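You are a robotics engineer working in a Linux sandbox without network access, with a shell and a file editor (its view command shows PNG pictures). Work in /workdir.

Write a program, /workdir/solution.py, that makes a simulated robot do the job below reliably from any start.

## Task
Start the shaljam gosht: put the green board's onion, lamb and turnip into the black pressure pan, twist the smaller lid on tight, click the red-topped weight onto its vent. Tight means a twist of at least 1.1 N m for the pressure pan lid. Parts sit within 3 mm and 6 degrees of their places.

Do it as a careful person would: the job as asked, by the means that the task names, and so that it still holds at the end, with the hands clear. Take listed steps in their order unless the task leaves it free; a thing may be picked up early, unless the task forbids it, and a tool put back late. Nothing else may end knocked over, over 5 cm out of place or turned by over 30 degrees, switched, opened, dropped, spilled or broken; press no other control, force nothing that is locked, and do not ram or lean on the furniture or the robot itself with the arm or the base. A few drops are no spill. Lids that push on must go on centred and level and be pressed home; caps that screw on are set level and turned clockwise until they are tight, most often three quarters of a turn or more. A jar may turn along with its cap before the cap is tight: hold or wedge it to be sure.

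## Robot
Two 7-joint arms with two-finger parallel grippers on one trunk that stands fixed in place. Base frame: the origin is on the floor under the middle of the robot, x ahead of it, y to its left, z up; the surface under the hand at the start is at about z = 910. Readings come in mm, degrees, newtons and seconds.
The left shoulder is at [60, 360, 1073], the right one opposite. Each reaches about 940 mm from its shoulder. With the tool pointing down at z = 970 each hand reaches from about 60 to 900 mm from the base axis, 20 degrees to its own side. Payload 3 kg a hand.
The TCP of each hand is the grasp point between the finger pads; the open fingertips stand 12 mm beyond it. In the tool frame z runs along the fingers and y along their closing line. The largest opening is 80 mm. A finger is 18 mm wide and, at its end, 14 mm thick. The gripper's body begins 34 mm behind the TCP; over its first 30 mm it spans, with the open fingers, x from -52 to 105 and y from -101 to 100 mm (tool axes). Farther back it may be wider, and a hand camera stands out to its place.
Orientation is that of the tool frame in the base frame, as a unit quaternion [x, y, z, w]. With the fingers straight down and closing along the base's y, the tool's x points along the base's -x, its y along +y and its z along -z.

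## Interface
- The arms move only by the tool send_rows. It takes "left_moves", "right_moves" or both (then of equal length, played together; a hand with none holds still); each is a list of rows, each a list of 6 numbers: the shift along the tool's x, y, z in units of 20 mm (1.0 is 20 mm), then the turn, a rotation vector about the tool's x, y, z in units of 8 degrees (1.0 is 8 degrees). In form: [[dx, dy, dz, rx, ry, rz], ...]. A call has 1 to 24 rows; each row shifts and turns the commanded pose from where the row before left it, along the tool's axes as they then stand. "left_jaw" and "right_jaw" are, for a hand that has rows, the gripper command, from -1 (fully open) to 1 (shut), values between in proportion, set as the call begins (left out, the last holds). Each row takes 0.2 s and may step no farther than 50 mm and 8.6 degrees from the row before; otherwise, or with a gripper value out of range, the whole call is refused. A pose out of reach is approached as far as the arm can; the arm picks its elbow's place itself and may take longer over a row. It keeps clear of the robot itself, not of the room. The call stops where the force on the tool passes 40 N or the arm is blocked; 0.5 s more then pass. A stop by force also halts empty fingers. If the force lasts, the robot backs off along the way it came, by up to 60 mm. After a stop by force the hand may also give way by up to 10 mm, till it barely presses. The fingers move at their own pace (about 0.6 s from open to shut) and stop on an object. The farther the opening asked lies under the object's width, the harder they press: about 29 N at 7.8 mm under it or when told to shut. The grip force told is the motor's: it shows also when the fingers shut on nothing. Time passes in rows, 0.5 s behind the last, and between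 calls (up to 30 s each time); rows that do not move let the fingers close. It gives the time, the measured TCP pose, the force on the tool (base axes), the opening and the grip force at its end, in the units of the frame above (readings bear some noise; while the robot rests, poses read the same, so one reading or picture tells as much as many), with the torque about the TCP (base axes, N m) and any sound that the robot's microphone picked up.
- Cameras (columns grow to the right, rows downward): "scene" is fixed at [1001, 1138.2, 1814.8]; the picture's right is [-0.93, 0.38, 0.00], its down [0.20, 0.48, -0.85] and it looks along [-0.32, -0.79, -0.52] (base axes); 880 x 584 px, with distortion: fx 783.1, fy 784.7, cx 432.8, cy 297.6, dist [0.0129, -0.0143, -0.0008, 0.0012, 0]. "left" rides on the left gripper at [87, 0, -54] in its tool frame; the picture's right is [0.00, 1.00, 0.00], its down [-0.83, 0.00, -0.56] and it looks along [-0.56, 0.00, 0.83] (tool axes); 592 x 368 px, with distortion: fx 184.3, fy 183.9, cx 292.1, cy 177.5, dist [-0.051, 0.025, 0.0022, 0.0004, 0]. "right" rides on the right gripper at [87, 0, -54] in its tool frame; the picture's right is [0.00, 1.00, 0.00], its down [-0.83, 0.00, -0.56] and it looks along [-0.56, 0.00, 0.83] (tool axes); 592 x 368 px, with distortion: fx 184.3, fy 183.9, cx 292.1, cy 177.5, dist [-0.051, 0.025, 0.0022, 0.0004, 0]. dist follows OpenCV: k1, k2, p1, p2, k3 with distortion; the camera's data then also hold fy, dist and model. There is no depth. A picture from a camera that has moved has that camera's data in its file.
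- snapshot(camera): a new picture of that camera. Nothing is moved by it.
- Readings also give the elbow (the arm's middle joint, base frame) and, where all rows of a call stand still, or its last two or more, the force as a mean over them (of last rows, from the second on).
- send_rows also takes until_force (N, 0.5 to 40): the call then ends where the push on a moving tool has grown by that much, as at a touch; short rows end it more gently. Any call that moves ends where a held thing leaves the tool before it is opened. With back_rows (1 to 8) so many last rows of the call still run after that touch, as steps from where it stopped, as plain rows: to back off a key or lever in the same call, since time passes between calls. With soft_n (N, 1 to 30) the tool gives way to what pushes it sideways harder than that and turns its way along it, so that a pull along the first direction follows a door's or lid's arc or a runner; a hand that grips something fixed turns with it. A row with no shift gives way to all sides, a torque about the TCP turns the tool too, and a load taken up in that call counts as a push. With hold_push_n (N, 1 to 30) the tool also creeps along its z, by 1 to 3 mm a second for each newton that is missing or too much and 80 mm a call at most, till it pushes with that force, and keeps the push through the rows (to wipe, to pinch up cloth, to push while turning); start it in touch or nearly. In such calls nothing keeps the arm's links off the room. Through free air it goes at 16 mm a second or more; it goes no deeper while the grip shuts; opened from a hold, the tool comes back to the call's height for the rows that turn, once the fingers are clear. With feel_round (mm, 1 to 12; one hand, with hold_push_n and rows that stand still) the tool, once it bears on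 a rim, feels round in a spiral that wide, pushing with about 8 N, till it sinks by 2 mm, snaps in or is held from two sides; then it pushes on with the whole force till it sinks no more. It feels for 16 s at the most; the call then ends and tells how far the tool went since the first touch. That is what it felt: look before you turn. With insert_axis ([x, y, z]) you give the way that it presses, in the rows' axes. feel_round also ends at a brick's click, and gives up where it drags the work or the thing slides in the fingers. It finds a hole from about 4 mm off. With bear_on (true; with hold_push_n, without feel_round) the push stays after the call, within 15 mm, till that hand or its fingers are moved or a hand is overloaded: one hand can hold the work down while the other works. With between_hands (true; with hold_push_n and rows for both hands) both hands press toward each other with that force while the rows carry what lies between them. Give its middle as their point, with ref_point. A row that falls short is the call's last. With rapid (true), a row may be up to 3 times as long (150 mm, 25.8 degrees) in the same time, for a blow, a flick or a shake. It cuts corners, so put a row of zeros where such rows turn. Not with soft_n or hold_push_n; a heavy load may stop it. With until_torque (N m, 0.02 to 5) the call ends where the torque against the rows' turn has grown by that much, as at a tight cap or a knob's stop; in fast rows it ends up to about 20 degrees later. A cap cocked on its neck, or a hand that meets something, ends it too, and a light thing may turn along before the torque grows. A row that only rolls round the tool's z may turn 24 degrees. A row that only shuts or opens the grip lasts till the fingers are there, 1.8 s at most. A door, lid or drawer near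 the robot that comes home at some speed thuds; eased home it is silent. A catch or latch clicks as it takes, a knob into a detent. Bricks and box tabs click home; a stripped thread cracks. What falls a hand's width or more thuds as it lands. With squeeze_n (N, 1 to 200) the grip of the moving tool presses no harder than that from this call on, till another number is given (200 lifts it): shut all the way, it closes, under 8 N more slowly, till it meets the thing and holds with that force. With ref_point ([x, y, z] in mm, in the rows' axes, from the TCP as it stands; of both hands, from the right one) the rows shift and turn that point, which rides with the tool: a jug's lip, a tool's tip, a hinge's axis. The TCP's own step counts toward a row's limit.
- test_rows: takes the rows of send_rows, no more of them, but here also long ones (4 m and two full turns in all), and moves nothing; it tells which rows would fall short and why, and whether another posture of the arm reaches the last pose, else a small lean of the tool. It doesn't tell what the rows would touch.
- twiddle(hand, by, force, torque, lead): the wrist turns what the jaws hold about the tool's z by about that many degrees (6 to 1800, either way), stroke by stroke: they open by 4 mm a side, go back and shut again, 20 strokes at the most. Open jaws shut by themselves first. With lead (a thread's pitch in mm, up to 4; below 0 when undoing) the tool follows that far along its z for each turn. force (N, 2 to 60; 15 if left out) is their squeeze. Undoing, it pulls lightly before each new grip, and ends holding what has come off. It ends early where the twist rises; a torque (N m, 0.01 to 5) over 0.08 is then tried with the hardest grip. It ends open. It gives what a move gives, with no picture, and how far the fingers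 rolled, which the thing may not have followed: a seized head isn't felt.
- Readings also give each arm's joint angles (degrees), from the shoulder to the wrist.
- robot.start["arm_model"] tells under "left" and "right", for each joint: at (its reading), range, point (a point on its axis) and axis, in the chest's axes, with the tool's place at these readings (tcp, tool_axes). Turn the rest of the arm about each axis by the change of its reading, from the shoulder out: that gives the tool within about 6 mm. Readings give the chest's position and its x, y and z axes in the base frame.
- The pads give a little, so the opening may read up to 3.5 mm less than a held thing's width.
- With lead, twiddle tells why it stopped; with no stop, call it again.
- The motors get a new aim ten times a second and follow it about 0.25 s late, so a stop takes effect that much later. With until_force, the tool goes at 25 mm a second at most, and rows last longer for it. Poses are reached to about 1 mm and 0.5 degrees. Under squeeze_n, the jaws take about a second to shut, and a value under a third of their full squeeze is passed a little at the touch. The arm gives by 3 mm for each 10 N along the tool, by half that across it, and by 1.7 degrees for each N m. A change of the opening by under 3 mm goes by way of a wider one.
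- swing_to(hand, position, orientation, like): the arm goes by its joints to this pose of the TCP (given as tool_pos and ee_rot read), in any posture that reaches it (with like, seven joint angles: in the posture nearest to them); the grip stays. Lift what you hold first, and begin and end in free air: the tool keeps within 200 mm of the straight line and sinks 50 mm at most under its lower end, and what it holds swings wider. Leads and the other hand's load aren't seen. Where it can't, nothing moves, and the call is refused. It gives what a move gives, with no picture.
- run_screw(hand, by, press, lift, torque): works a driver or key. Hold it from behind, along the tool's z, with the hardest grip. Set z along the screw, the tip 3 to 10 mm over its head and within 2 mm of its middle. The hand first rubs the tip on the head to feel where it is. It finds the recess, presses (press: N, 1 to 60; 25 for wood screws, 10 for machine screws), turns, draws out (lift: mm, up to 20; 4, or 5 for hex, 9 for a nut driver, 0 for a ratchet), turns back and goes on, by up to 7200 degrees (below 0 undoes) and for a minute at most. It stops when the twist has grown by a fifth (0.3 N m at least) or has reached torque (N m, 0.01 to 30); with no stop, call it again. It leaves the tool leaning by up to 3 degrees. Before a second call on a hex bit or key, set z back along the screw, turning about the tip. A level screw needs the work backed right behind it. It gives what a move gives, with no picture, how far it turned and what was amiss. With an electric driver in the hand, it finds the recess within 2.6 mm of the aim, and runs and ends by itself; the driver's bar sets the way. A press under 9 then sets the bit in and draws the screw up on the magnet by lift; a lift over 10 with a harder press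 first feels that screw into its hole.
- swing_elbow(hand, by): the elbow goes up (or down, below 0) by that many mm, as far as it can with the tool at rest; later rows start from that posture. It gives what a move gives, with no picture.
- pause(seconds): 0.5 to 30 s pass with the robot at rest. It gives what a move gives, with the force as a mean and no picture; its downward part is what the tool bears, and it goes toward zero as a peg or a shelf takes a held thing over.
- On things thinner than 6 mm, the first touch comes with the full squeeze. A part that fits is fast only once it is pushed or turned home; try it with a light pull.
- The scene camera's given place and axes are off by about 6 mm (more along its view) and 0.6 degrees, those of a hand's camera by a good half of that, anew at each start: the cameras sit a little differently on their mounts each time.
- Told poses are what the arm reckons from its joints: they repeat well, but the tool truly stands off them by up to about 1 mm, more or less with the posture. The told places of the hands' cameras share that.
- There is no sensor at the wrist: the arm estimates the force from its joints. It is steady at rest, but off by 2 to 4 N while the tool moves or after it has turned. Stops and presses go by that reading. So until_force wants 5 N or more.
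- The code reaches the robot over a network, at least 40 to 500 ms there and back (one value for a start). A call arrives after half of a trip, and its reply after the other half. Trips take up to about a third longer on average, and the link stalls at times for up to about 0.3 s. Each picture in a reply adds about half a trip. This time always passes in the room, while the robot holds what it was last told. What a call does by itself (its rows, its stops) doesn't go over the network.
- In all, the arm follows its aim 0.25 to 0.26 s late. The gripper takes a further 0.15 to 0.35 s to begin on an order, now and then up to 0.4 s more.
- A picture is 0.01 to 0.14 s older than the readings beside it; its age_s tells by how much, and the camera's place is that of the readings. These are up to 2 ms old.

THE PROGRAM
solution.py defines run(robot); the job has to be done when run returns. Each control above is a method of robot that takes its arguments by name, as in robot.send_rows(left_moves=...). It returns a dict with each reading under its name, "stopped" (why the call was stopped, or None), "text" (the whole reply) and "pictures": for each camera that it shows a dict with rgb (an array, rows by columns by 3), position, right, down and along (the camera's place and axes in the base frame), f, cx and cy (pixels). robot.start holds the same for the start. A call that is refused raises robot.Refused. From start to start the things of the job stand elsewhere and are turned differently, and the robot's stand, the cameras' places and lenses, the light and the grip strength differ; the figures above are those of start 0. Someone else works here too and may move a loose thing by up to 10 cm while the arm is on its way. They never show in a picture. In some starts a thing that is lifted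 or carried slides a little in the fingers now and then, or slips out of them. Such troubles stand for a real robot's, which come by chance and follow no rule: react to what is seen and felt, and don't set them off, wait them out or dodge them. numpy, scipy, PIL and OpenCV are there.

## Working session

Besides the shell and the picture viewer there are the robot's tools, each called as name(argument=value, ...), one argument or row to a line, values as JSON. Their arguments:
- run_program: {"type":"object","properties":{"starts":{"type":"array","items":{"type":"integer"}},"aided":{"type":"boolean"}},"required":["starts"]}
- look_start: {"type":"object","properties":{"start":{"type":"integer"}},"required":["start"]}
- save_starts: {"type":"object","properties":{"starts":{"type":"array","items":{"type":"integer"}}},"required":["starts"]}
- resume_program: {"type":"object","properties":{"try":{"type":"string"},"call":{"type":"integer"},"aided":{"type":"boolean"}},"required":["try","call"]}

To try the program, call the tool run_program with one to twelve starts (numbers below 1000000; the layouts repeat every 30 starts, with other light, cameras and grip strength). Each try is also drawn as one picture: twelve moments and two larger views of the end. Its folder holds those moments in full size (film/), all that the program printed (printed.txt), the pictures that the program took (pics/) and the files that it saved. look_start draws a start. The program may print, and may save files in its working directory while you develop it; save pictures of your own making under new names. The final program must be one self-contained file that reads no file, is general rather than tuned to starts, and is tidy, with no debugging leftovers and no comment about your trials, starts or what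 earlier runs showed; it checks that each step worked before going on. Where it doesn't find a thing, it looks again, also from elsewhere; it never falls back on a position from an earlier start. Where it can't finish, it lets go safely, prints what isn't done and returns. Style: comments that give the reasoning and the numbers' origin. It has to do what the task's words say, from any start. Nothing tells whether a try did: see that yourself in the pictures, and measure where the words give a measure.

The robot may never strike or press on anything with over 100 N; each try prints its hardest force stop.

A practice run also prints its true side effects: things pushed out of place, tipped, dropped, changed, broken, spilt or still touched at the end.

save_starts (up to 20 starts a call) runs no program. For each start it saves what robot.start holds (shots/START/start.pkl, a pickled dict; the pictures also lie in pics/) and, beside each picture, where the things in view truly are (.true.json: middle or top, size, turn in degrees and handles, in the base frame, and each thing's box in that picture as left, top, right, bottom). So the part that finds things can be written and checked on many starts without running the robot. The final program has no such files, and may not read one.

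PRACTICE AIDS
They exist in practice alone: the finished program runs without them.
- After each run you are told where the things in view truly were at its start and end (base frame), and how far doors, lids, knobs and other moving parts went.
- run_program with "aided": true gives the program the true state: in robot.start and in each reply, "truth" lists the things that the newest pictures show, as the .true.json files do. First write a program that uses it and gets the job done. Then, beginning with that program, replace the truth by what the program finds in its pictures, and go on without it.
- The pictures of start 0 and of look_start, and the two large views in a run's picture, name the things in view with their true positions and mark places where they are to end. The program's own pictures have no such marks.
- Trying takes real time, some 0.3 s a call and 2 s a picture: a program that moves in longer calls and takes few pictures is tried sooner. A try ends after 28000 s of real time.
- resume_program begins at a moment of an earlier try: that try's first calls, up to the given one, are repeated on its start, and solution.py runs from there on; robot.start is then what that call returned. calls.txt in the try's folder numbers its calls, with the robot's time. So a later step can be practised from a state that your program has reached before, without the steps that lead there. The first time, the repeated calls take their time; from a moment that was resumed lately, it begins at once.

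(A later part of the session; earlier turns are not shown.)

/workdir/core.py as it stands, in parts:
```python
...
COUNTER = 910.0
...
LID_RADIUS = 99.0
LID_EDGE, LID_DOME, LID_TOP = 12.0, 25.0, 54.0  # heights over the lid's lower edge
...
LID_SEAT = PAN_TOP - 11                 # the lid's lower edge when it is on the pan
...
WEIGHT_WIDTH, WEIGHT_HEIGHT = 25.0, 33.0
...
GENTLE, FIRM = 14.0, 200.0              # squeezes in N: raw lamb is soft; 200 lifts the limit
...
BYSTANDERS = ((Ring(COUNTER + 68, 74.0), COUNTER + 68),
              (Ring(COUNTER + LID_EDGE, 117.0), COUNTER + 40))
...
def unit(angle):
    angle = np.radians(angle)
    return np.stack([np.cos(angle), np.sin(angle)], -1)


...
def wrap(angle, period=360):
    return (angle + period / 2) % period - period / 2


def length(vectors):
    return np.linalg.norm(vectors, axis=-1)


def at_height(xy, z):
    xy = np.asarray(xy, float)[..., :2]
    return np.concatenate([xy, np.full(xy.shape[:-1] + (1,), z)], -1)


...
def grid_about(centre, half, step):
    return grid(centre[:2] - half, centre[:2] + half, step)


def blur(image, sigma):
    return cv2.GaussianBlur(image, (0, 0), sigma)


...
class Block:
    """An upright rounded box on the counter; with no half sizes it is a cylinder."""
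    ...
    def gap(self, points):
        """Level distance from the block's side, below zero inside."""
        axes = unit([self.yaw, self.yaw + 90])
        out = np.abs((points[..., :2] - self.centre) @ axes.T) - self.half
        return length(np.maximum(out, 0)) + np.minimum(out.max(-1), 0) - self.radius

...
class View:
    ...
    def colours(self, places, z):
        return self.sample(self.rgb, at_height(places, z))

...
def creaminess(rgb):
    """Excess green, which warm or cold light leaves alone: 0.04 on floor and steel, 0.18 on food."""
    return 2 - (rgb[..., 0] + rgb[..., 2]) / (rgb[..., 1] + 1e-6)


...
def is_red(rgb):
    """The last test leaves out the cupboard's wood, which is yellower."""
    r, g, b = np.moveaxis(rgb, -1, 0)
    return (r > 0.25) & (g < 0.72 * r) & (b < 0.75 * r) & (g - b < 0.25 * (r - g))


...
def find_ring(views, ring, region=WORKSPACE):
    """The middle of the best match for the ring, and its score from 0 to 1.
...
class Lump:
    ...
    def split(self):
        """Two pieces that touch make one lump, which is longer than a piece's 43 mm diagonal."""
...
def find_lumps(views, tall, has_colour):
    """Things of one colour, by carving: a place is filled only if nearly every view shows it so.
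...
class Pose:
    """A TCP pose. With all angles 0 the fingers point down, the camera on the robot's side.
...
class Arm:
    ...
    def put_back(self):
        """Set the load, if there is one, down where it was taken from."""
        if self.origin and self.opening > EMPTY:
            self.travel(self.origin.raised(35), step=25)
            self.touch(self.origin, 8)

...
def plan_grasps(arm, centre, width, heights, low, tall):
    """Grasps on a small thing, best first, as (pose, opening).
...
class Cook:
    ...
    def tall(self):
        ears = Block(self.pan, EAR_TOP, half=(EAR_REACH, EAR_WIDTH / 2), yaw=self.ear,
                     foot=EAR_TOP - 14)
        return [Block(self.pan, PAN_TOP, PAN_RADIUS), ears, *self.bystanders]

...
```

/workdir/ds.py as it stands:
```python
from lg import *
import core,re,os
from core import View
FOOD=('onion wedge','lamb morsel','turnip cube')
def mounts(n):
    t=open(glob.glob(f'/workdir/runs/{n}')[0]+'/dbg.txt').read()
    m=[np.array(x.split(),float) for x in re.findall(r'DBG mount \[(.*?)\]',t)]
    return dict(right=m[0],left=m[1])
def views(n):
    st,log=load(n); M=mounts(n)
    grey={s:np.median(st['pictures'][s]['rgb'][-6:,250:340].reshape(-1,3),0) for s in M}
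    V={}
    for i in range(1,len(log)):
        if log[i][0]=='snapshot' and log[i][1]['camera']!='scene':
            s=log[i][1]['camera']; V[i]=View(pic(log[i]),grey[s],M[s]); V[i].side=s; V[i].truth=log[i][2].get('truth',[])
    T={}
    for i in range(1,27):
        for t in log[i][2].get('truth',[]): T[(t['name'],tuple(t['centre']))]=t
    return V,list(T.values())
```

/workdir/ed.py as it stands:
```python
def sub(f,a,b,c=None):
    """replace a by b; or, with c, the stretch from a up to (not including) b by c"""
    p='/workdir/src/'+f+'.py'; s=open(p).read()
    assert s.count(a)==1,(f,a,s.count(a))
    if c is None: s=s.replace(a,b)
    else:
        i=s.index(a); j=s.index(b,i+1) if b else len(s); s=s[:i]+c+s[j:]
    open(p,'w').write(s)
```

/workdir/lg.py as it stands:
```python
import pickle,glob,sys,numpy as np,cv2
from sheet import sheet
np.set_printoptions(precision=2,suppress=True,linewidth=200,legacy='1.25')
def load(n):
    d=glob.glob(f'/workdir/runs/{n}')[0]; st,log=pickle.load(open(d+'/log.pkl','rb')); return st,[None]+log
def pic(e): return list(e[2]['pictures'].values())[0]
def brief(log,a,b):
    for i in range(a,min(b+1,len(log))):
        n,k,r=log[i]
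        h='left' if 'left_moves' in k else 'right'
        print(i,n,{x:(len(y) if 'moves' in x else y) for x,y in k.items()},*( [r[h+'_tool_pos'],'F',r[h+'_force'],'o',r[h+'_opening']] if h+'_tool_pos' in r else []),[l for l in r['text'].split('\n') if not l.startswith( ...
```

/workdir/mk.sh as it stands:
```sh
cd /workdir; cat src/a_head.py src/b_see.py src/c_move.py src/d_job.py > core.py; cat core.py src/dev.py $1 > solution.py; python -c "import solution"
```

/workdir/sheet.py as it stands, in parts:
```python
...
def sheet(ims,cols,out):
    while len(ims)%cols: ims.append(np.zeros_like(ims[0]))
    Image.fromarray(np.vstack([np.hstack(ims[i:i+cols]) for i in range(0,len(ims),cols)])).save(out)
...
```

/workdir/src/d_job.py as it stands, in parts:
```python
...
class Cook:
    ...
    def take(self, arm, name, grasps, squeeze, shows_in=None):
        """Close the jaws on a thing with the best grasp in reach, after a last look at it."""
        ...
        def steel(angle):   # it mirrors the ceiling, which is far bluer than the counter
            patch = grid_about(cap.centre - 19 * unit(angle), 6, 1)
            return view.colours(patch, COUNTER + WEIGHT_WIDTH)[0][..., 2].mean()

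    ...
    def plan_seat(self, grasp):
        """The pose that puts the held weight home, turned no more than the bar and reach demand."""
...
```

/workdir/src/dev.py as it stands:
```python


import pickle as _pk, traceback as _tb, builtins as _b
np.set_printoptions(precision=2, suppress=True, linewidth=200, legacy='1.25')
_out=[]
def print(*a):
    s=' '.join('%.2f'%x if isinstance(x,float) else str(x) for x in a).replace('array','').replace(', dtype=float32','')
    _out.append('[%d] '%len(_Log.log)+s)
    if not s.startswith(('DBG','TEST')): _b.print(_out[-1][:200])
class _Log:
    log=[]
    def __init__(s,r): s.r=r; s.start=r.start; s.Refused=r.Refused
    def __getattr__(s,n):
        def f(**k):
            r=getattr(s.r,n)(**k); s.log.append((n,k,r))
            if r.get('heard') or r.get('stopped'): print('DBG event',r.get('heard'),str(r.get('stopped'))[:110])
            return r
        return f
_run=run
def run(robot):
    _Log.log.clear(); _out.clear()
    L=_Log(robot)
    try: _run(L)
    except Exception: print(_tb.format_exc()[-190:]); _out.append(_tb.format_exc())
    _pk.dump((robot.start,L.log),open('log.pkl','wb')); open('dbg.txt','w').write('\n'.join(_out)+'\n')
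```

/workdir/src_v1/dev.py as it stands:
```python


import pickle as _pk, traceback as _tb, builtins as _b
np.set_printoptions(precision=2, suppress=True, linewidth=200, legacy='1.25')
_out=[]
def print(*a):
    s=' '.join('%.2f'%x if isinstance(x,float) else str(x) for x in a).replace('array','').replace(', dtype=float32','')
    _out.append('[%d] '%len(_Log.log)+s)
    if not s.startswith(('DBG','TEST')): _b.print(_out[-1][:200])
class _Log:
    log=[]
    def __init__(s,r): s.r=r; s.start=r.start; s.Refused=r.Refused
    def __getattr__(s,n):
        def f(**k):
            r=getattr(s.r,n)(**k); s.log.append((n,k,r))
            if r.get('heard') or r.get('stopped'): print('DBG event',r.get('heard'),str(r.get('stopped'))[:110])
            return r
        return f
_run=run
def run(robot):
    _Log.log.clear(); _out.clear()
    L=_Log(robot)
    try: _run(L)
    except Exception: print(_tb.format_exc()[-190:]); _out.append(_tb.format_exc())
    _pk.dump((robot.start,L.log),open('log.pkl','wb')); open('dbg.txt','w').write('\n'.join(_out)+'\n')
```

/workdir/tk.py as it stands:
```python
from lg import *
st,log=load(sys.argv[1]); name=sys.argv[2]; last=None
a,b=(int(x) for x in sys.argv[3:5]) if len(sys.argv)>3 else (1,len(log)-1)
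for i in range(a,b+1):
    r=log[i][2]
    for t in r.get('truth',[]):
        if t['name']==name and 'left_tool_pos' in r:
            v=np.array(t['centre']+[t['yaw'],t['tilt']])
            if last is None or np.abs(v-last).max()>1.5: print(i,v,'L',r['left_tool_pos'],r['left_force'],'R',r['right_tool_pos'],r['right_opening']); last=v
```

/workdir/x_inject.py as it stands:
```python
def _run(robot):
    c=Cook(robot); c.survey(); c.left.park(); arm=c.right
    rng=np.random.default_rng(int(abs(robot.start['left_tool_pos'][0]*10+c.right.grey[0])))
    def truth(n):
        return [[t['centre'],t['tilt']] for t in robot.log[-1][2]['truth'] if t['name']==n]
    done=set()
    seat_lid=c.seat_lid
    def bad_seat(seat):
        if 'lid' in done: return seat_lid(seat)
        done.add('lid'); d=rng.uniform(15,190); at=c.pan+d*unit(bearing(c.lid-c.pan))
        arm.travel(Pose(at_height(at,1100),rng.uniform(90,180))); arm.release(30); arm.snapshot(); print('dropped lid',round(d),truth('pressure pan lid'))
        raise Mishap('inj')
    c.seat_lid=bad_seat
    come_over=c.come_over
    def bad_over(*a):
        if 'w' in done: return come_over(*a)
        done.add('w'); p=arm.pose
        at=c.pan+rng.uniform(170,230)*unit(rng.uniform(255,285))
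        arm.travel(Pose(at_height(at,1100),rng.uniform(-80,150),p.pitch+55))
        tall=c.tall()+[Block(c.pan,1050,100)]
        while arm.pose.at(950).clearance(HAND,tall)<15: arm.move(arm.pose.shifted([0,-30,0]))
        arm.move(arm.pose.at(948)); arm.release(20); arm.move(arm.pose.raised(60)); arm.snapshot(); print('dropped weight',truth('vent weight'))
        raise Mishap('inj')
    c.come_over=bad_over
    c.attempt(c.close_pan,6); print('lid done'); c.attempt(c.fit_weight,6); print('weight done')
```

```bash
cd /workdir; for s in 210 212 215 220 211 213; do echo == $s; sed -n '/lid done/,$p' runs/018_start$s/dbg.txt | grep "DBG cap \[\|took\|Looking\|on vent \[" | sed 's/Pose(position=//; s/\([0-9]\.[0-9]\)[0-9]*/\1/g' | cut -c1-125 | head -14; done; python - <<'E'
from ds import *
from core import *
ims=[]
for s in (210,212,215,220,211,213):
    V,T=views(f'018_start{s}'); t=open(f'runs/018_start{s}/dbg.txt').read()
    for i,c in re.findall(r'\[(\d+)\] DBG cap \[(.*?)\]',t)[1:5 if s!=210 else 2]:
        v=V[int(i)]; c=np.array(c.split(),float)
        w=[t for t in v.truth if t['name']=='vent weight']
        if not w or w[0]['tilt']<5: continue
        im=np.clip(v.colours(grid_about(c,40,.4),925)[0]*170,0,255).astype(np.uint8).copy()
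        cv2.putText(im,'%d/%s t%d'%(s,i,w[0]['tilt']),(1,12),0,.45,(0,255,255)); ims.append(im)
sheet(ims,6,'tmp.png')
E
```

```text
== 210
[132] DBG cap [ 379.3 -126.3] 438.4 404.0 22.4
[137] DBG took the weight ([ 379.3, -126.3,  935.6]), yaw=0.1, pitch=-24, roll=0.0) [-0.3 -0.1  0.4] 43.0 23.5
[138] Looking again: stopped in row 7 (right hand): the held thing left the tool; the commanded pose is now the measured one
[159] DBG cap [384.9 -81.9] 238.7 264.0 15.1
[159] Looking again: there is no room to grasp the weight
[165] DBG cap [384.9 -82.0] 236.8 264.0 14.7
[165] Looking again: there is no room to grasp the weight
[171] DBG cap [384.9 -82.0] 231.6 264.0 14.4
[171] Looking again: there is no room to grasp the weight
[177] DBG cap [384.6 -82.2] 243.8 264.0 14.9
[177] Looking again: there is no room to grasp the weight
[183] DBG cap [384.8 -81.8] 225.9 264.0 14.0
[183] Looking again: there is no room to grasp the weight
== 212
[130] DBG cap [ 441.6 -168.3] 469.7 324.0 23.7
[137] DBG took the weight ([ 441.6, -168.3,  935.6]), yaw=6.6, pitch=-24, roll=0.0) [-0.3  0.1  0.2] 43.0 23.7
[143] Looking again: inj
[163] DBG cap [ 528.9 -277. ] 323.8 420.0 16.6
[171] DBG took the weight ([ 539.6, -287.4,  927.  ]), yaw=136.0, pitch=0, roll=0.0) [ 0.2 -0.5 -0.4 ] 44 23.7
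[174] Looking again: the weight lay on its side
[198] Looking again: the right hand fell short of its aim
[204] DBG cap [557.4 251.7] 652.8 444.0 23.2
[212] DBG took the weight ([557.4, 251.7, 934.6]), yaw=-1.1, pitch=-12, roll=0.0) [ 0.6 -0.4  0.0] 43.0 23.7
[218] DBG on vent [ 0.5 -0.6  5.6 ]  -0.2
[220] Looking again: the weight did not snap on
[231] DBG cap [557.5 249.2] 536.9 444.0 23.2
[240] DBG took the weight ([557.5, 249.2, 934.6]), yaw=26.7, pitch=-12, roll=0.0) [ 0.4  0.6 -0.3] 43.0 25.2
[244] DBG on vent [0.3 0.6  6.1 ]  27.8
== 215
[132] DBG cap [420.0 -85.9] 432.6 340.0 22.0
[140] DBG took the weight ([420.0, -85.9, 934.6]), yaw=17.2, pitch=-12, roll=0.0) [-0.3  0.3  0.0] 43.0 23.7
[145] Looking again: inj
[165] DBG cap [ 570.9 -240.3] 329.6 288.0 17.2
[173] DBG took the weight ([ 570.9, -240.3,  933.  ]), yaw=-34.8, pitch=0, roll=0.0) [ 0.3 -0.0  0.7 ] 43.0 20.2
[178] DBG on vent [ 0.3  0.0 14.9 ]  -33.3
[181] Looking again: the weight did not snap on
[205] DBG cap [ 563.2 -263.  ] 289.2 388.0 17.2
[210] Looking again: a finger met something on its way down to the weight
[216] DBG cap [ 560.2 -266.9] 277.1 388.0 17.0
[223] DBG took the weight ([ 560.2, -266.9,  933.  ]), yaw=-29.4, pitch=0, roll=0.0) [-0.2 -0.0 -0.4 ] 43.0 20.5
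[227] DBG on vent [-0.5 -0.8 13.5 ]  -29.3
[230] Looking again: the weight did not snap on
[240] DBG cap [ 563.0 -267.4] 277.1 388.0 16.6
== 220
[156] DBG cap [ 400.1 -109.6] 476.1 352.0 23.1
[162] DBG took the weight ([ 400.1, -109.6,  935.6]), yaw=24.3, pitch=-24, roll=0.0) [0.5 0.3 0.2] 43.0 24.0
[169] Looking again: inj
[189] DBG cap [ 509.8 -287.8] 293.1 372.0 16.5
[193] DBG took the weight ([ 499.4, -298.6,  927.  ]), yaw=46.0, pitch=0, roll=0.0) [0.6 0.1 0.6 ] 44 23.7
[196] Looking again: the weight lay on its side
[220] DBG cap [ 481.1 -409.6 ] 298.2 424.0 16.0
[228] DBG took the weight ([ 481.1, -424.6 ,  927.  ]), yaw=90.0, pitch=45, roll=0.0) [ 0.9 -0.6  -0.1 ] 44 23.7
[231] Looking again: the weight lay on its side
[255] DBG cap [ 480.7 -424.9] 451.2 496.0 23.2
[262] DBG took the weight ([ 480.7, -424.9,  933.  ]), yaw=-0.7, pitch=0, roll=0.0) [-0.3  0.8 -1.  ] 43.0 23.4
[266] DBG on vent [-0.0 -1.3 -0.2 ] snap -1.6
== 211
[133] DBG cap [ 428.   -122.7] 442.8 400.0 22.9
[139] DBG took the weight ([ 428.  , -122.7,  935.6]), yaw=8.8, pitch=-24, roll=0.0) [-0.3  -0.1  0.1] 43.0 23.8
[145] Looking again: inj
[165] DBG cap [ 601.8 -321.9] 294.4 372.0 16.3
[170] DBG took the weight ([ 605.4, -336.5,  927.  ]), yaw=103.9, pitch=45, roll=0.0) [0.2 0.0 0.3 ] 44 23.5
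[173] Looking again: the weight lay on its side
[197] DBG cap [ 549.2 -393.3] 462.0 584.0 22.6
[201] DBG took the weight ([ 549.2, -393.3,  933.  ]), yaw=20.1, pitch=0, roll=0.0) [ 0.4  0.3 -0.1 ] 43.0 24.0
[206] DBG on vent [ 0.4  0.3 13.1 ]  18.3
== 213
[132] DBG cap [ 570.1 -242.6] 432.0 432.0 22.4
[141] DBG took the weight ([ 570.1, -242.6,  934.6]), yaw=68.9, pitch=-12, roll=0.0) [ 0.4 -0.2  0.4] 43.0 23.8
[147] Looking again: inj
[167] DBG cap [ 592.7 -349.9] 292.4 416.0 16.6
[173] DBG took the weight ([ 577.8, -351.4,  927.  ]), yaw=6.0, pitch=45, roll=0.0) [-0.0  0.4  0.2 ] 44 23.7
[176] Looking again: the weight lay on its side
[200] DBG cap [ 569.2 -397.7] 430.0 496.0 22.0
[205] DBG took the weight ([ 569.2, -397.7,  933.  ]), yaw=19.7, pitch=0, roll=0.0) [-0.5  0.1 -0.5 ] 43.0 23.8
[209] DBG on vent [-0.3  0.2 -0.5 ] snap 21.0
```

View /workdir/tmp.png

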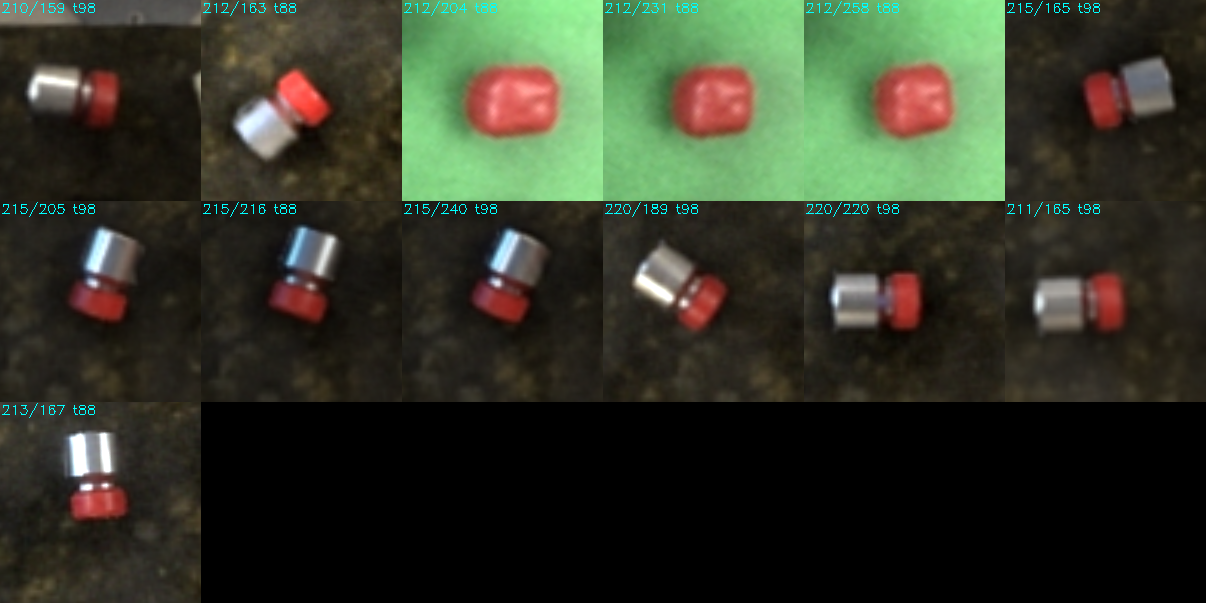

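```bash
cd /workdir && python - <<'E'
from ed import sub
sub('c_move','(0, -12, 12, -24, 24, -34)','(0, -12, 12, -24, 24, -34, 45)')
sub('d_job','''        if min(map(cap.width, range(0, 180, 10))) < 17:     # the cap is 22 wide and 11 thick
''','''        # From above the cap is 22 wide; on its side 11, or 17 with its image in the steel.
        if min(map(cap.width, range(0, 180, 10))) < 19.5:
''')
sub('d_job','''        grasp = self.take(arm, "the weight", grasps, FIRM)
''','    def plan_seat(','''        if grasps:
            grasp = self.take(arm, "the weight", grasps, FIRM)
            yaw, pitch = (90, -32) if grasp.pitch > 0 else (-80, 45)    # leaning away from the pan
        else:
            grasps = plan_grasps(arm, cap.centre - 11 * unit(top),
                                 lambda angle: np.abs(unit(angle - top)) @ [WEIGHT_HEIGHT, WEIGHT_WIDTH],
                                 [COUNTER + 3], [self.board], tall)
            grasp = self.take(arm, "the weight", grasps, FIRM)
            yaw, pitch = wrap(grasp.yaw - top, 180) + 90, grasp.pitch   # with its axis along y
        arm.origin = Pose(at_height(self.lid, grasp.z), yaw, pitch)
        arm.put_back()

''')
sub('d_job','cook.fit_weight, 6','cook.fit_weight, 8')
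E
python - <<'E'
s=open('/workdir/x_inject.py').read()
s=s.replace("    done=set()\n","    done={'lid'}\n    global choose_cap\n    cc=choose_cap; choose_cap=lambda L: cc(l for l in L if all(length(l.centre-p.centre)>25 for p in c.pieces))\n")
s=s.replace("rng.uniform(170,230)*unit(rng.uniform(255,285))","rng.uniform(150,200)*unit(rng.uniform(235,290))")
open('/workdir/x_inject2.py','w').write(s)
E
sh mk.sh x_inject2.py
```

```text
(no output)
```

run_program(
  starts=[210,212,215,217,236],
  aided=true,
)

```text
start 210: the program ran to its end; ended at 373 s after 165 calls; force stops 0; side effects: none; picture: runs/019_start210/film.png
truly, at the start (base frame, mm): black pressure pan middle [517.0, -99.0, 958.0], turned 87.0 degrees; onion wedge middle [426.0, 332.0, 932.0], turned -58.0 degrees; onion wedge middle [552.0, 308.0, 932.0], turned 8.0 degrees; onion wedge middle [610.0, 141.0, 928.0], turned -140.0 degrees; lamb morsel middle [486.0, 350.0, 932.0], turned 16.0 degrees; lamb morsel middle [408.0, 62.0, 923.0], turned -130.0 degrees; lamb morsel middle [375.0, 252.0, 924.0], turned 49.0 degrees; lamb morsel middle [495.0, 121.0, 932.0], turned -85.0 degrees; turnip cube middle [370.0, 351.0, 922.0], turned -178.0 degrees; turnip cube middle [557.0, 253.0, 931.0], turned -97.0 degrees; turnip cube middle [557.0, 187.0, 930.0], turned -82.0 degrees; turnip cube middle [382.0, -24.0, 922.0], turned -167.0 degrees; pressure pan lid middle [485.0, -409.0, 937.0], turned 129.0 degrees; vent weight middle [378.0, -125.0, 926.0], turned -162.0 degrees; green prep board middle [495.0, 220.0, 914.0], turned -90.0 degrees; scrap bowl middle [705.0, 305.0, 944.0], turned -90.0 degrees
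truly, at the end (base frame, mm): black pressure pan middle [517.0, -100.0, 958.0], turned 87.0 degrees; onion wedge middle [426.0, 332.0, 932.0], turned -58.0 degrees; onion wedge middle [552.0, 308.0, 932.0], turned 8.0 degrees; onion wedge middle [610.0, 141.0, 928.0], turned -140.0 degrees; lamb morsel middle [486.0, 350.0, 932.0], turned 16.0 degrees; lamb morsel middle [408.0, 62.0, 923.0], turned -130.0 degrees; lamb morsel middle [375.0, 252.0, 924.0], turned 49.0 degrees; lamb morsel middle [495.0, 121.0, 932.0], turned -85.0 degrees; turnip cube middle [370.0, 351.0, 922.0], turned -178.0 degrees; turnip cube middle [557.0, 253.0, 931.0], turned -97.0 degrees; turnip cube middle [557.0, 187.0, 930.0], turned -82.0 degrees; turnip cube middle [382.0, -24.0, 922.0], turned -167.0 degrees; pressure pan lid middle [517.0, -100.0, 1020.0], turned 86.0 degrees; vent weight middle [462.0, -97.0, 1037.0], turned 44.0 degrees; front left knob middle [660.0, -400.0, 930.0], turned to 0.0 degrees (shut 0.0, open 240.0); green prep board middle [495.0, 220.0, 914.0], turned -90.0 degrees
truly, parts that move: whistle weight slides from 0 (shut) to 6 (open) mm: -0 at the start, -0 to -0 on the way, -0 at the end; front left knob turns from 0 (shut) to 240 (open) degrees: 0 at the start, 0 to 0 on the way, 0 at the end; back left knob turns from 0 (shut) to 240 (open) degrees: 0 at the start, 0 to 0 on the way, 0 at the end; top pan unit pan drawer slides from 0 (shut) to 475 (open) mm: 0 at the start, 0 to 0 on the way, 0 at the end; oven mode dial turns from 0 (shut) to 270 (open) degrees: 0 at the start, 0 to 0 on the way, 0 at the end
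[72] lid done
[91] dropped weight [[[456.0, -356.0, 922.0], 98]]
[91] Looking again: inj
[121] Looking again: the weight lay on its side
[165] weight done

start 212: the program ran to its end; ended at 368 s after 199 calls; force stops 0; side effects: none; picture: runs/019_start212/film.png
truly, at the start (base frame, mm): black pressure pan middle [550.0, -75.0, 958.0], turned -90.0 degrees; onion wedge middle [429.0, 332.0, 923.0], turned 74.0 degrees; onion wedge middle [520.0, 180.0, 932.0], turned -103.0 degrees; onion wedge middle [645.0, 92.0, 932.0], turned -50.0 degrees; lamb morsel middle [530.0, 326.0, 932.0], turned 157.0 degrees; lamb morsel middle [558.0, 253.0, 932.0], turned -89.0 degrees; lamb morsel middle [418.0, 266.0, 924.0], turned 87.0 degrees; lamb morsel middle [556.0, 121.0, 932.0], turned -86.0 degrees; turnip cube middle [615.0, 342.0, 931.0], turned 9.0 degrees; turnip cube middle [620.0, 252.0, 931.0], turned -97.0 degrees; turnip cube middle [619.0, 186.0, 930.0], turned -83.0 degrees; turnip cube middle [421.0, 132.0, 922.0], turned 65.0 degrees; pressure pan lid middle [552.0, -353.0, 937.0], turned -95.0 degrees; vent weight middle [441.0, -170.0, 926.0], turned -89.0 degrees; green prep board middle [557.0, 220.0, 914.0], turned -91.0 degrees; scrap bowl middle [755.0, 305.0, 944.0], turned -90.0 degrees
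truly, at the end (base frame, mm): black pressure pan middle [550.0, -74.0, 958.0], turned -90.0 degrees; onion wedge middle [429.0, 332.0, 923.0], turned 74.0 degrees; onion wedge middle [520.0, 180.0, 932.0], turned -103.0 degrees; onion wedge middle [645.0, 92.0, 932.0], turned -50.0 degrees; lamb morsel middle [530.0, 326.0, 932.0], turned 157.0 degrees; lamb morsel middle [558.0, 253.0, 932.0], turned -89.0 degrees; lamb morsel middle [418.0, 266.0, 924.0], turned 87.0 degrees; lamb morsel middle [556.0, 121.0, 932.0], turned -86.0 degrees; turnip cube middle [615.0, 342.0, 931.0], turned 9.0 degrees; turnip cube middle [620.0, 252.0, 931.0], turned -97.0 degrees; turnip cube middle [619.0, 186.0, 930.0], turned -83.0 degrees; turnip cube middle [421.0, 132.0, 922.0], turned 65.0 degrees; pressure pan lid middle [550.0, -74.0, 1020.0], turned -90.0 degrees; vent weight middle [441.0, -292.0, 922.0], turned -149.0 degrees; green prep board middle [557.0, 220.0, 914.0], turned -91.0 degrees; front left knob middle [710.0, -400.0, 930.0], turned to 0.0 degrees (shut 0.0, open 240.0)
truly, parts that move: front left knob turns from 0 (shut) to 240 (open) degrees: 0 at the start, 0 to 0 on the way, 0 at the end; whistle weight slides from 0 (shut) to 6 (open) mm: -0 at the start, -0 to -0 on the way, -0 at the end; back left knob turns from 0 (shut) to 240 (open) degrees: 0 at the start, 0 to 0 on the way, 0 at the end; top pan unit pan drawer slides from 0 (shut) to 475 (open) mm: 0 at the start, 0 to 0 on the way, 0 at the end; oven mode dial turns from 0 (shut) to 270 (open) degrees: 0 at the start, 0 to 0 on the way, 0 at the end
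[45] Looking again: the lid no longer shows where it was
[96] lid done
[115] dropped weight [[[441.0, -292.0, 922.0], 90]]
[115] Looking again: inj
[133] Looking again: the weight was not found
[149] Looking again: the weight was not found
[165] Looking again: the weight was not found
[181] Looking again: the weight was not found
[197] Looking again: the weight was not found
[199]                               ~~~~~~~~~^^^^^^^^^^^^^^^^
  File "solution.py", line 1295, in attempt
    raise Failed(f"{tries} attempts went wrong")
<run_path>.Failed: 6 attempts went wrong

start 215: the program ran to its end; ended at 350 s after 182 calls; force stops 0; side effects: none; picture: runs/019_start215/film.png
truly, at the start (base frame, mm): black pressure pan middle [560.0, -32.0, 958.0], turned -87.0 degrees; onion wedge middle [493.0, 372.0, 932.0], turned 28.0 degrees; onion wedge middle [610.0, 191.0, 932.0], turned 77.0 degrees; onion wedge middle [522.0, 220.0, 932.0], turned 72.0 degrees; lamb morsel middle [635.0, 366.0, 932.0], turned 138.0 degrees; lamb morsel middle [421.0, 354.0, 923.0], turned 42.0 degrees; lamb morsel middle [606.0, 140.0, 933.0], turned -71.0 degrees; lamb morsel middle [545.0, 171.0, 932.0], turned -85.0 degrees; turnip cube middle [661.0, 231.0, 927.0], turned -75.0 degrees; turnip cube middle [607.0, 303.0, 931.0], turned -97.0 degrees; turnip cube middle [607.0, 237.0, 930.0], turned -82.0 degrees; turnip cube middle [475.0, 121.0, 928.0], turned 10.0 degrees; pressure pan lid middle [526.0, -349.0, 937.0], turned -61.0 degrees; vent weight middle [419.0, -85.0, 926.0], turned -152.0 degrees; green prep board middle [545.0, 270.0, 914.0], turned -90.0 degrees; scrap bowl middle [755.0, 355.0, 944.0], turned -90.0 degrees
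truly, at the end (base frame, mm): black pressure pan middle [561.0, -31.0, 958.0], turned -88.0 degrees; onion wedge middle [493.0, 372.0, 932.0], turned 28.0 degrees; onion wedge middle [610.0, 191.0, 932.0], turned 77.0 degrees; onion wedge middle [522.0, 220.0, 932.0], turned 72.0 degrees; lamb morsel middle [635.0, 366.0, 932.0], turned 138.0 degrees; lamb morsel middle [421.0, 354.0, 923.0], turned 42.0 degrees; lamb morsel middle [606.0, 140.0, 933.0], turned -71.0 degrees; lamb morsel middle [545.0, 171.0, 932.0], turned -85.0 degrees; turnip cube middle [661.0, 231.0, 927.0], turned -75.0 degrees; turnip cube middle [607.0, 303.0, 931.0], turned -97.0 degrees; turnip cube middle [607.0, 237.0, 930.0], turned -82.0 degrees; turnip cube middle [475.0, 121.0, 928.0], turned 10.0 degrees; pressure pan lid middle [561.0, -31.0, 1020.0], turned -88.0 degrees; vent weight middle [616.0, -30.0, 1037.0], turned -62.0 degrees; green prep board middle [545.0, 270.0, 914.0], turned -90.0 degrees; back left knob middle [710.0, -460.0, 930.0], turned to 0.0 degrees (shut 0.0, open 240.0)
truly, parts that move: front left knob turns from 0 (shut) to 240 (open) degrees: 0 at the start, 0 to 0 on the way, 0 at the end; whistle weight slides from 0 (shut) to 6 (open) mm: -0 at the start, -0 to -0 on the way, -0 at the end; back left knob turns from 0 (shut) to 240 (open) degrees: 0 at the start, 0 to 0 on the way, 0 at the end; top pan unit pan drawer slides from 0 (shut) to 475 (open) mm: 0 at the start, 0 to 0 on the way, 0 at the end; oven mode dial turns from 0 (shut) to 270 (open) degrees: 0 at the start, 0 to 0 on the way, 0 at the end
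[72] lid done
[88] dropped weight [[[599.0, -286.0, 922.0], 98]]
[88] Looking again: inj
[116] Looking again: the weight lay on its side
[144] Looking again: the weight no longer shows where it was
[182] weight done

start 217: the program ran to its end; ended at 440 s after 202 calls; force stops 0; side effects: none; picture: runs/019_start217/film.png
truly, at the start (base frame, mm): black pressure pan middle [453.0, -14.0, 958.0], turned -94.0 degrees; onion wedge middle [329.0, 211.0, 928.0], turned 40.0 degrees; onion wedge middle [366.0, 278.0, 932.0], turned -145.0 degrees; onion wedge middle [559.0, 205.0, 929.0], turned -32.0 degrees; lamb morsel middle [359.0, 398.0, 932.0], turned 0.0 degrees; lamb morsel middle [555.0, 148.0, 929.0], turned -9.0 degrees; lamb morsel middle [445.0, 238.0, 933.0], turned -100.0 degrees; lamb morsel middle [445.0, 171.0, 932.0], turned -85.0 degrees; turnip cube middle [556.0, 390.0, 928.0], turned -83.0 degrees; turnip cube middle [507.0, 303.0, 931.0], turned -97.0 degrees; turnip cube middle [507.0, 237.0, 930.0], turned -82.0 degrees; turnip cube middle [450.0, 357.0, 931.0], turned -71.0 degrees; pressure pan lid middle [438.0, -322.0, 937.0], turned 34.0 degrees; vent weight middle [315.0, 13.0, 926.0], turned 74.0 degrees; whistle weight middle [745.0, -50.0, 973.0], slid to -0.0 (shut 0.0, open 6.0); green prep board middle [445.0, 270.0, 914.0], turned -90.0 degrees
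truly, at the end (base frame, mm): black pressure pan middle [452.0, -13.0, 958.0], turned -94.0 degrees; onion wedge middle [329.0, 211.0, 928.0], turned 40.0 degrees; onion wedge middle [366.0, 278.0, 932.0], turned -145.0 degrees; onion wedge middle [559.0, 205.0, 929.0], turned -32.0 degrees; lamb morsel middle [359.0, 398.0, 932.0], turned 0.0 degrees; lamb morsel middle [555.0, 148.0, 929.0], turned -9.0 degrees; lamb morsel middle [445.0, 238.0, 933.0], turned -100.0 degrees; lamb morsel middle [445.0, 171.0, 932.0], turned -85.0 degrees; turnip cube middle [556.0, 390.0, 928.0], turned -83.0 degrees; turnip cube middle [507.0, 303.0, 931.0], turned -97.0 degrees; turnip cube middle [507.0, 237.0, 930.0], turned -82.0 degrees; turnip cube middle [450.0, 357.0, 931.0], turned -71.0 degrees; pressure pan lid middle [452.0, -13.0, 1020.0], turned 82.0 degrees; vent weight middle [397.0, -5.0, 1037.0], turned 114.0 degrees; back left knob middle [610.0, -460.0, 930.0], turned to 0.0 degrees (shut 0.0, open 240.0); front left knob middle [610.0, -350.0, 930.0], turned to 0.0 degrees (shut 0.0, open 240.0)
truly, parts that move: whistle weight slides from 0 (shut) to 6 (open) mm: -0 at the start, -0 to -0 on the way, -0 at the end; front left knob turns from 0 (shut) to 240 (open) degrees: 0 at the start, 0 to 0 on the way, 0 at the end; back left knob turns from 0 (shut) to 240 (open) degrees: 0 at the start, 0 to 0 on the way, 0 at the end; top pan unit pan drawer slides from 0 (shut) to 475 (open) mm: 0 at the start, 0 to 0 on the way, 0 at the end; oven mode dial turns from 0 (shut) to 270 (open) degrees: 0 at the start, 0 to 0 on the way, 0 at the end
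[76] lid done
[96] dropped weight [[[356.0, -270.0, 922.0], 98]]
[96] Looking again: inj
[127] Looking again: the weight lay on its side
[160] Looking again: the weight lay on its side
[202] weight done

start 236: the program ran to its end; ended at 363 s after 163 calls; force stops 0; side effects: none; picture: runs/019_start236/film.png
truly, at the start (base frame, mm): black pressure pan middle [500.0, -125.0, 958.0], turned -90.0 degrees; onion wedge middle [390.0, 240.0, 928.0], turned 137.0 degrees; onion wedge middle [634.0, 125.0, 924.0], turned 158.0 degrees; onion wedge middle [596.0, 64.0, 932.0], turned 36.0 degrees; lamb morsel middle [442.0, 144.0, 932.0], turned -24.0 degrees; lamb morsel middle [370.0, 89.0, 923.0], turned -158.0 degrees; lamb morsel middle [540.0, 294.0, 933.0], turned -86.0 degrees; lamb morsel middle [509.0, 59.0, 932.0], turned -84.0 degrees; turnip cube middle [591.0, 272.0, 931.0], turned -88.0 degrees; turnip cube middle [569.0, 191.0, 931.0], turned -96.0 degrees; turnip cube middle [570.0, 126.0, 930.0], turned -81.0 degrees; turnip cube middle [369.0, -48.0, 922.0], turned 83.0 degrees; pressure pan lid middle [500.0, -380.0, 937.0], turned -78.0 degrees; vent weight middle [391.0, -235.0, 926.0], turned -93.0 degrees; green prep board middle [508.0, 157.0, 914.0], turned -89.0 degrees; scrap bowl middle [705.0, 255.0, 944.0], turned -90.0 degrees
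truly, at the end (base frame, mm): black pressure pan middle [498.0, -124.0, 958.0], turned -91.0 degrees; onion wedge middle [390.0, 240.0, 928.0], turned 137.0 degrees; onion wedge middle [634.0, 125.0, 924.0], turned 158.0 degrees; onion wedge middle [596.0, 64.0, 932.0], turned 36.0 degrees; lamb morsel middle [442.0, 144.0, 932.0], turned -24.0 degrees; lamb morsel middle [370.0, 89.0, 923.0], turned -158.0 degrees; lamb morsel middle [540.0, 294.0, 933.0], turned -86.0 degrees; lamb morsel middle [509.0, 59.0, 932.0], turned -84.0 degrees; turnip cube middle [591.0, 272.0, 931.0], turned -88.0 degrees; turnip cube middle [569.0, 191.0, 931.0], turned -96.0 degrees; turnip cube middle [570.0, 126.0, 930.0], turned -81.0 degrees; turnip cube middle [369.0, -48.0, 922.0], turned 83.0 degrees; pressure pan lid middle [498.0, -124.0, 1020.0], turned -90.0 degrees; vent weight middle [553.0, -124.0, 1037.0], turned -63.0 degrees; front left knob middle [660.0, -450.0, 930.0], turned to 0.0 degrees (shut 0.0, open 240.0); back left knob middle [660.0, -560.0, 930.0], turned to 0.0 degrees (shut 0.0, open 240.0)
truly, parts that move: whistle weight slides from 0 (shut) to 6 (open) mm: -0 at the start, -0 to -0 on the way, -0 at the end; front left knob turns from 0 (shut) to 240 (open) degrees: 0 at the start, 0 to 0 on the way, 0 at the end; back left knob turns from 0 (shut) to 240 (open) degrees: 0 at the start, 0 to 0 on the way, 0 at the end; oven mode dial turns from 0 (shut) to 270 (open) degrees: 0 at the start, 0 to 0 on the way, 0 at the end; top pan unit pan drawer slides from 0 (shut) to 475 (open) mm: 0 at the start, 0 to 0 on the way, 0 at the end
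[73] lid done
[92] dropped weight [[[420.0, -345.0, 922.0], 88]]
[92] Looking again: inj
[122] Looking again: the weight lay on its side
[163] weight done
```

```bash
cd /workdir && python tk.py 019_start215 'vent weight' 116 165 | cut -c1-60; python - <<'E'
from ds import *
from core import *
V,T=views('019_start212')
W=[V[i] for i in V if 120<i<=133]; print([i for i in V if 117<i<=133])
c=np.array([441,-292.])
ims=[]
for v in W:
    P=grid_about(c,40,.5); rgb,seen=v.colours(P,929)
    im=np.clip(rgb*170,0,255).astype(np.uint8).copy(); m=is_red(blur(rgb,2.8)).astype(np.uint8)
    cv2.drawContours(im,cv2.findContours(m,0,1)[0],-1,(0,0,255),1); cv2.putText(im,'%.1f'%seen.mean(),(1,12),0,.45,(0,255,255)); ims.append(im)
sheet(ims,7,'tmp.png')
pan=np.array([550,-74.])
for l in find_lumps(W[1:],[Block(pan,LID_SEAT+20,LID_RADIUS)],is_red): print(l.centre,l.area,l.rgb,l.red)
E
```

```text
116 [ 527. -345.  929.  -61.   21.] L [460.0, 414.0, 1210.0]
117 [ 527. -345.  964.  -61.   21.] L [459.9, 413.9, 1210.1]
119 [ 527. -345.  929.  -61.   21.] L [460.0, 414.0, 1210.0]
120 [ 527. -352.  926.  -63.    0.] L [460.1, 414.0, 1210.0]
142 [ 462. -309.  927.  -61.    1.] L [459.8, 413.9, 1210.1]
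[119, 121, 123, 125, 127, 129, 131, 133]
[416.43 260.21] 1244.0 [1.19 0.55 0.51] True
[ 437.62 -279.87] 380.0 [1.31 0.54 0.49] True
[554.9  123.05] 688.0 [0.95 0.46 0.42] True
[551.56 252.05] 512.0 [1.08 0.48 0.45] True
```

View /workdir/tmp.png

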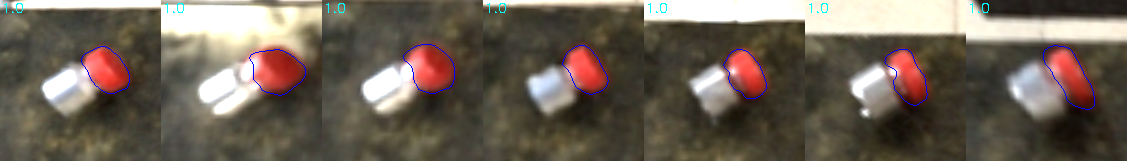

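```bash
cd /workdir && grep "bystander\|overview\|lumps" runs/019_start212/dbg.txt | cut -c1-900; python - <<'E'
from ds import *
from core import *
V,T=views('019_start212')
W=[V[i] for i in V if 122<i<=133]
pan=np.array([550,-74.])
c=Cook.__new__(Cook); c.pan=pan; c.ear=90; c.bystanders=[]
for l in find_lumps(W,c.tall()+[Block(pan,LID_SEAT+20,LID_RADIUS)],is_red): print(l.centre,l.area,l.rgb,l.red)
print([v.position for v in W])
E
```

```text
[4] DBG overview [557.76 218.09] [552.5 -77.5] 0.77 [ 547.5 -355. ] 0.90
[26] DBG bystander [755. 305.] 0.84
[26] DBG bystander [ 830. -110.] 0.65
[26] DBG lumps [(([ 394., -222.]), 860.0, ([1.55, 1.47, 1.31])), (([422., 133.]), 1120.0, ([1.49, 1.44, 1.17])), (([429., 332.]), 1320.0, ([1.42, 1.36, 1.14])), (([ 440., -292.]), 636.0, ([0.52, 0.49, 0.38])), (([519., 180.]), 1136.0, ([1.31, 1.26, 0.93])), (([615., 343.]), 1360.0, ([1.33, 1.31, 1.04])), (([619., 186.]), 1128.0, ([1.48, 1.44, 1.15])), (([620., 252.]), 1272.0, ([1.52, 1.46, 1.15])), (([646.,  91.]), 1108.0, ([1.22, 1.16, 0.85])), (([417., 264.]), 900.0, ([0.81, 0.4 , 0.38])), (([ 441., -169.]), 352.0, ([1.5 , 0.53, 0.48])), (([528., 328.]), 600.0, ([0.86, 0.42, 0.39])), (([555., 122.]), 648.0, ([0.85, 0.42, 0.4 ])), (([557., 253.]), 676.0, ([0.88, 0.42, 0.39]))]
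[416.43 260.21] 1244.0 [1.19 0.55 0.51] True
[ 437.62 -279.87] 380.0 [1.31 0.54 0.49] True
[554.9  123.05] 688.0 [0.95 0.46 0.42] True
[551.56 252.05] 512.0 [1.08 0.48 0.45] True
[array([ 396.35,   20.39, 1251.36]), array([ 373.9 , -101.36, 1249.67]), array([ 436.96, -207.95, 1252.16]), array([ 552.56, -250.12, 1250.46]), array([ 667.35, -209.79, 1251.87]), array([ 728.84, -103.05, 1251.07])]
```

```bash
cd /workdir && cat > t15.py <<'E'
from ds import *
from core import *
import core, io, contextlib
names=sorted(os.path.basename(p) for a in sys.argv[1:] for p in glob.glob('runs/'+a))
for n in names:
    try: V,T=views(n)
    except IndexError: continue
    t=open(f'runs/{n}/dbg.txt').read()
    ends=sorted({int(i) for i in re.findall(r'\[(\d+)\] DBG lumps',t)}) or [26]
    line=n[2:3]+'/'+n[-3:]
    for e in ends:
        W=[v for i,v in V.items() if i<=e][-12:]
        TT=[x for v in W for x in v.truth]
        g=lambda name:np.array([t for t in TT if name in t['name']][-1]['centre'][:2])
        c=Cook.__new__(Cook); c.pan=g('black pressure pan'); c.ear=90; c.lid=g('pressure pan lid'); c.board=Block(g('board'),919,half=(100,140))
        c.bystanders=[Block(find_ring(W,r)[0],top,r.radius+3) for r,top in BYSTANDERS]
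        tall = c.tall() + [Block(c.lid, COUNTER + LID_DOME, LID_RADIUS + 8)]
        lumps = [l for l in find_lumps(W, tall, is_pale) if (c.board.gap(l.centre) < 150 or length(l.centre - c.pan) < 320) and l.area>200 and creaminess(l.rgb)>.08]
        stone=np.median([np.median(v.colours(grid_about((c.pan+c.lid)/2,60,4),910)[0][...,1]) for v in W if v.side=='right'])
        green=np.median([np.median(v.colours(grid_about(c.board.centre,60,4),919)[0][...,1]) for v in W if v.side=='left'])
        real=[l for l in lumps if min(length(l.centre-x['centre'][:2]) for x in TT if x['name'] in FOOD)<12]
        if e==ends[0]: line+=' st %.2f gr %.2f g %.2f..%.2f cr %.2f'%(stone,green,min(l.rgb[1] for l in real),max(l.rgb[1] for l in real),min(creaminess(l.rgb) for l in real))
        line+=''.join(' | %d %s a%d g%.2f cr%.2f'%(e,(l.centre-c.board.centre).round(),l.area,l.rgb[1],creaminess(l.rgb)) for l in lumps if l not in real)
    print(line)
E
python t15.py '013*' '014*' > o1.txt & python t15.py '016*' '018*' '019*' > o2.txt; wait; cat o1.txt o2.txt
```

```text
3/120 st 0.17 gr 0.97 g 0.99..1.37 cr 0.14
3/121 st 0.18 gr 0.99 g 1.17..1.49 cr 0.15
3/122 st 0.18 gr 0.98 g 1.35..1.53 cr 0.17
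3/123 st 0.21 gr 0.73 g 0.97..1.20 cr 0.14
3/124 st 0.22 gr 1.12 g 1.21..1.71 cr 0.17
3/125 st 0.19 gr 0.96 g 1.07..1.39 cr 0.16
3/126 st 0.18 gr 0.90 g 1.10..1.36 cr 0.14
3/127 st 0.18 gr 0.79 g 0.95..1.26 cr 0.14
3/129 st 0.27 gr 0.84 g 0.98..1.42 cr 0.16
3/130 st 0.18 gr 0.87 g 1.00..1.29 cr 0.15
3/131 st 0.18 gr 0.93 g 1.10..1.32 cr 0.14
4/128 st 0.20 gr 1.05 g 1.26..1.69 cr 0.12
4/132 st 0.18 gr 0.86 g 1.13..1.49 cr 0.17
4/133 st 0.20 gr 0.82 g 1.12..1.29 cr 0.15
4/134 st 0.17 gr 0.75 g 0.88..1.21 cr 0.18
4/135 st 0.19 gr 0.98 g 1.10..1.52 cr 0.17
4/136 st 0.21 gr 0.72 g 0.99..1.17 cr 0.13
4/137 st 0.20 gr 0.85 g 1.06..1.37 cr 0.15
4/138 st 0.15 gr 1.10 g 1.09..1.64 cr 0.17 | 206 [-126.  140.] a224 g0.80 cr0.08 | 206 [-116.   53.] a344 g0.41 cr0.16
4/139 st 0.20 gr 0.84 g 1.05..1.22 cr 0.16
4/140 st 0.16 gr 0.78 g 1.02..1.23 cr 0.15
4/141 st 0.15 gr 0.83 g 0.98..1.26 cr 0.14
4/143 st 0.22 gr 0.96 g 1.18..1.48 cr 0.16
6/181 st 0.18 gr 0.88 g 1.13..1.44 cr 0.13
6/182 st 0.18 gr 0.95 g 1.24..1.40 cr 0.11
6/185 st 0.21 gr 0.94 g 1.12..1.45 cr 0.16
6/187 st 0.17 gr 0.88 g 0.98..1.32 cr 0.16
6/190 st 0.18 gr 1.17 g 1.18..1.74 cr 0.17 | 205 [-134.  145.] a220 g1.04 cr0.09 | 205 [-118.   61.] a240 g0.39 cr0.16 | 205 [-79. 142.] a264 g0.44 cr0.15 | 205 [-42. 142.] a336 g0.45 cr0.09
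6/191 st 0.19 gr 1.02 g 1.17..1.46 cr 0.13
6/202 st 0.21 gr 1.00 g 1.09..1.56 cr 0.17
6/204 st 0.19 gr 0.91 g 1.10..1.34 cr 0.16
6/205 st 0.20 gr 0.93 g 1.19..1.44 cr 0.14
6/206 st 0.17 gr 0.96 g 1.14..1.36 cr 0.19
6/207 st 0.19 gr 1.01 g 1.33..1.59 cr 0.19
6/209 st 0.18 gr 0.75 g 1.04..1.36 cr 0.11
8/210 st 0.17 gr 1.00 g 1.03..1.45 cr 0.14
8/211 st 0.15 gr 0.81 g 0.97..1.27 cr 0.12
8/212 st 0.26 gr 0.85 g 1.16..1.46 cr 0.12 | 26 [-116. -511.] a576 g0.49 cr0.15
8/213 st 0.21 gr 0.85 g 1.11..1.48 cr 0.15
8/215 st 0.18 gr 0.98 g 1.06..1.47 cr 0.16
8/220 st 0.19 gr 0.82 g 1.02..1.32 cr 0.16
9/210 st 0.17 gr 1.00 g 1.03..1.44 cr 0.14
9/212 st 0.26 gr 0.85 g 1.16..1.46 cr 0.12 | 26 [-117. -512.] a676 g0.49 cr0.16
9/215 st 0.18 gr 0.98 g 1.07..1.48 cr 0.16
9/217 st 0.25 gr 0.80 g 1.04..1.32 cr 0.15
9/236 st 0.27 gr 0.92 g 1.17..1.41 cr 0.13 | 26 [-125. -492.] a440 g0.43 cr0.11
```

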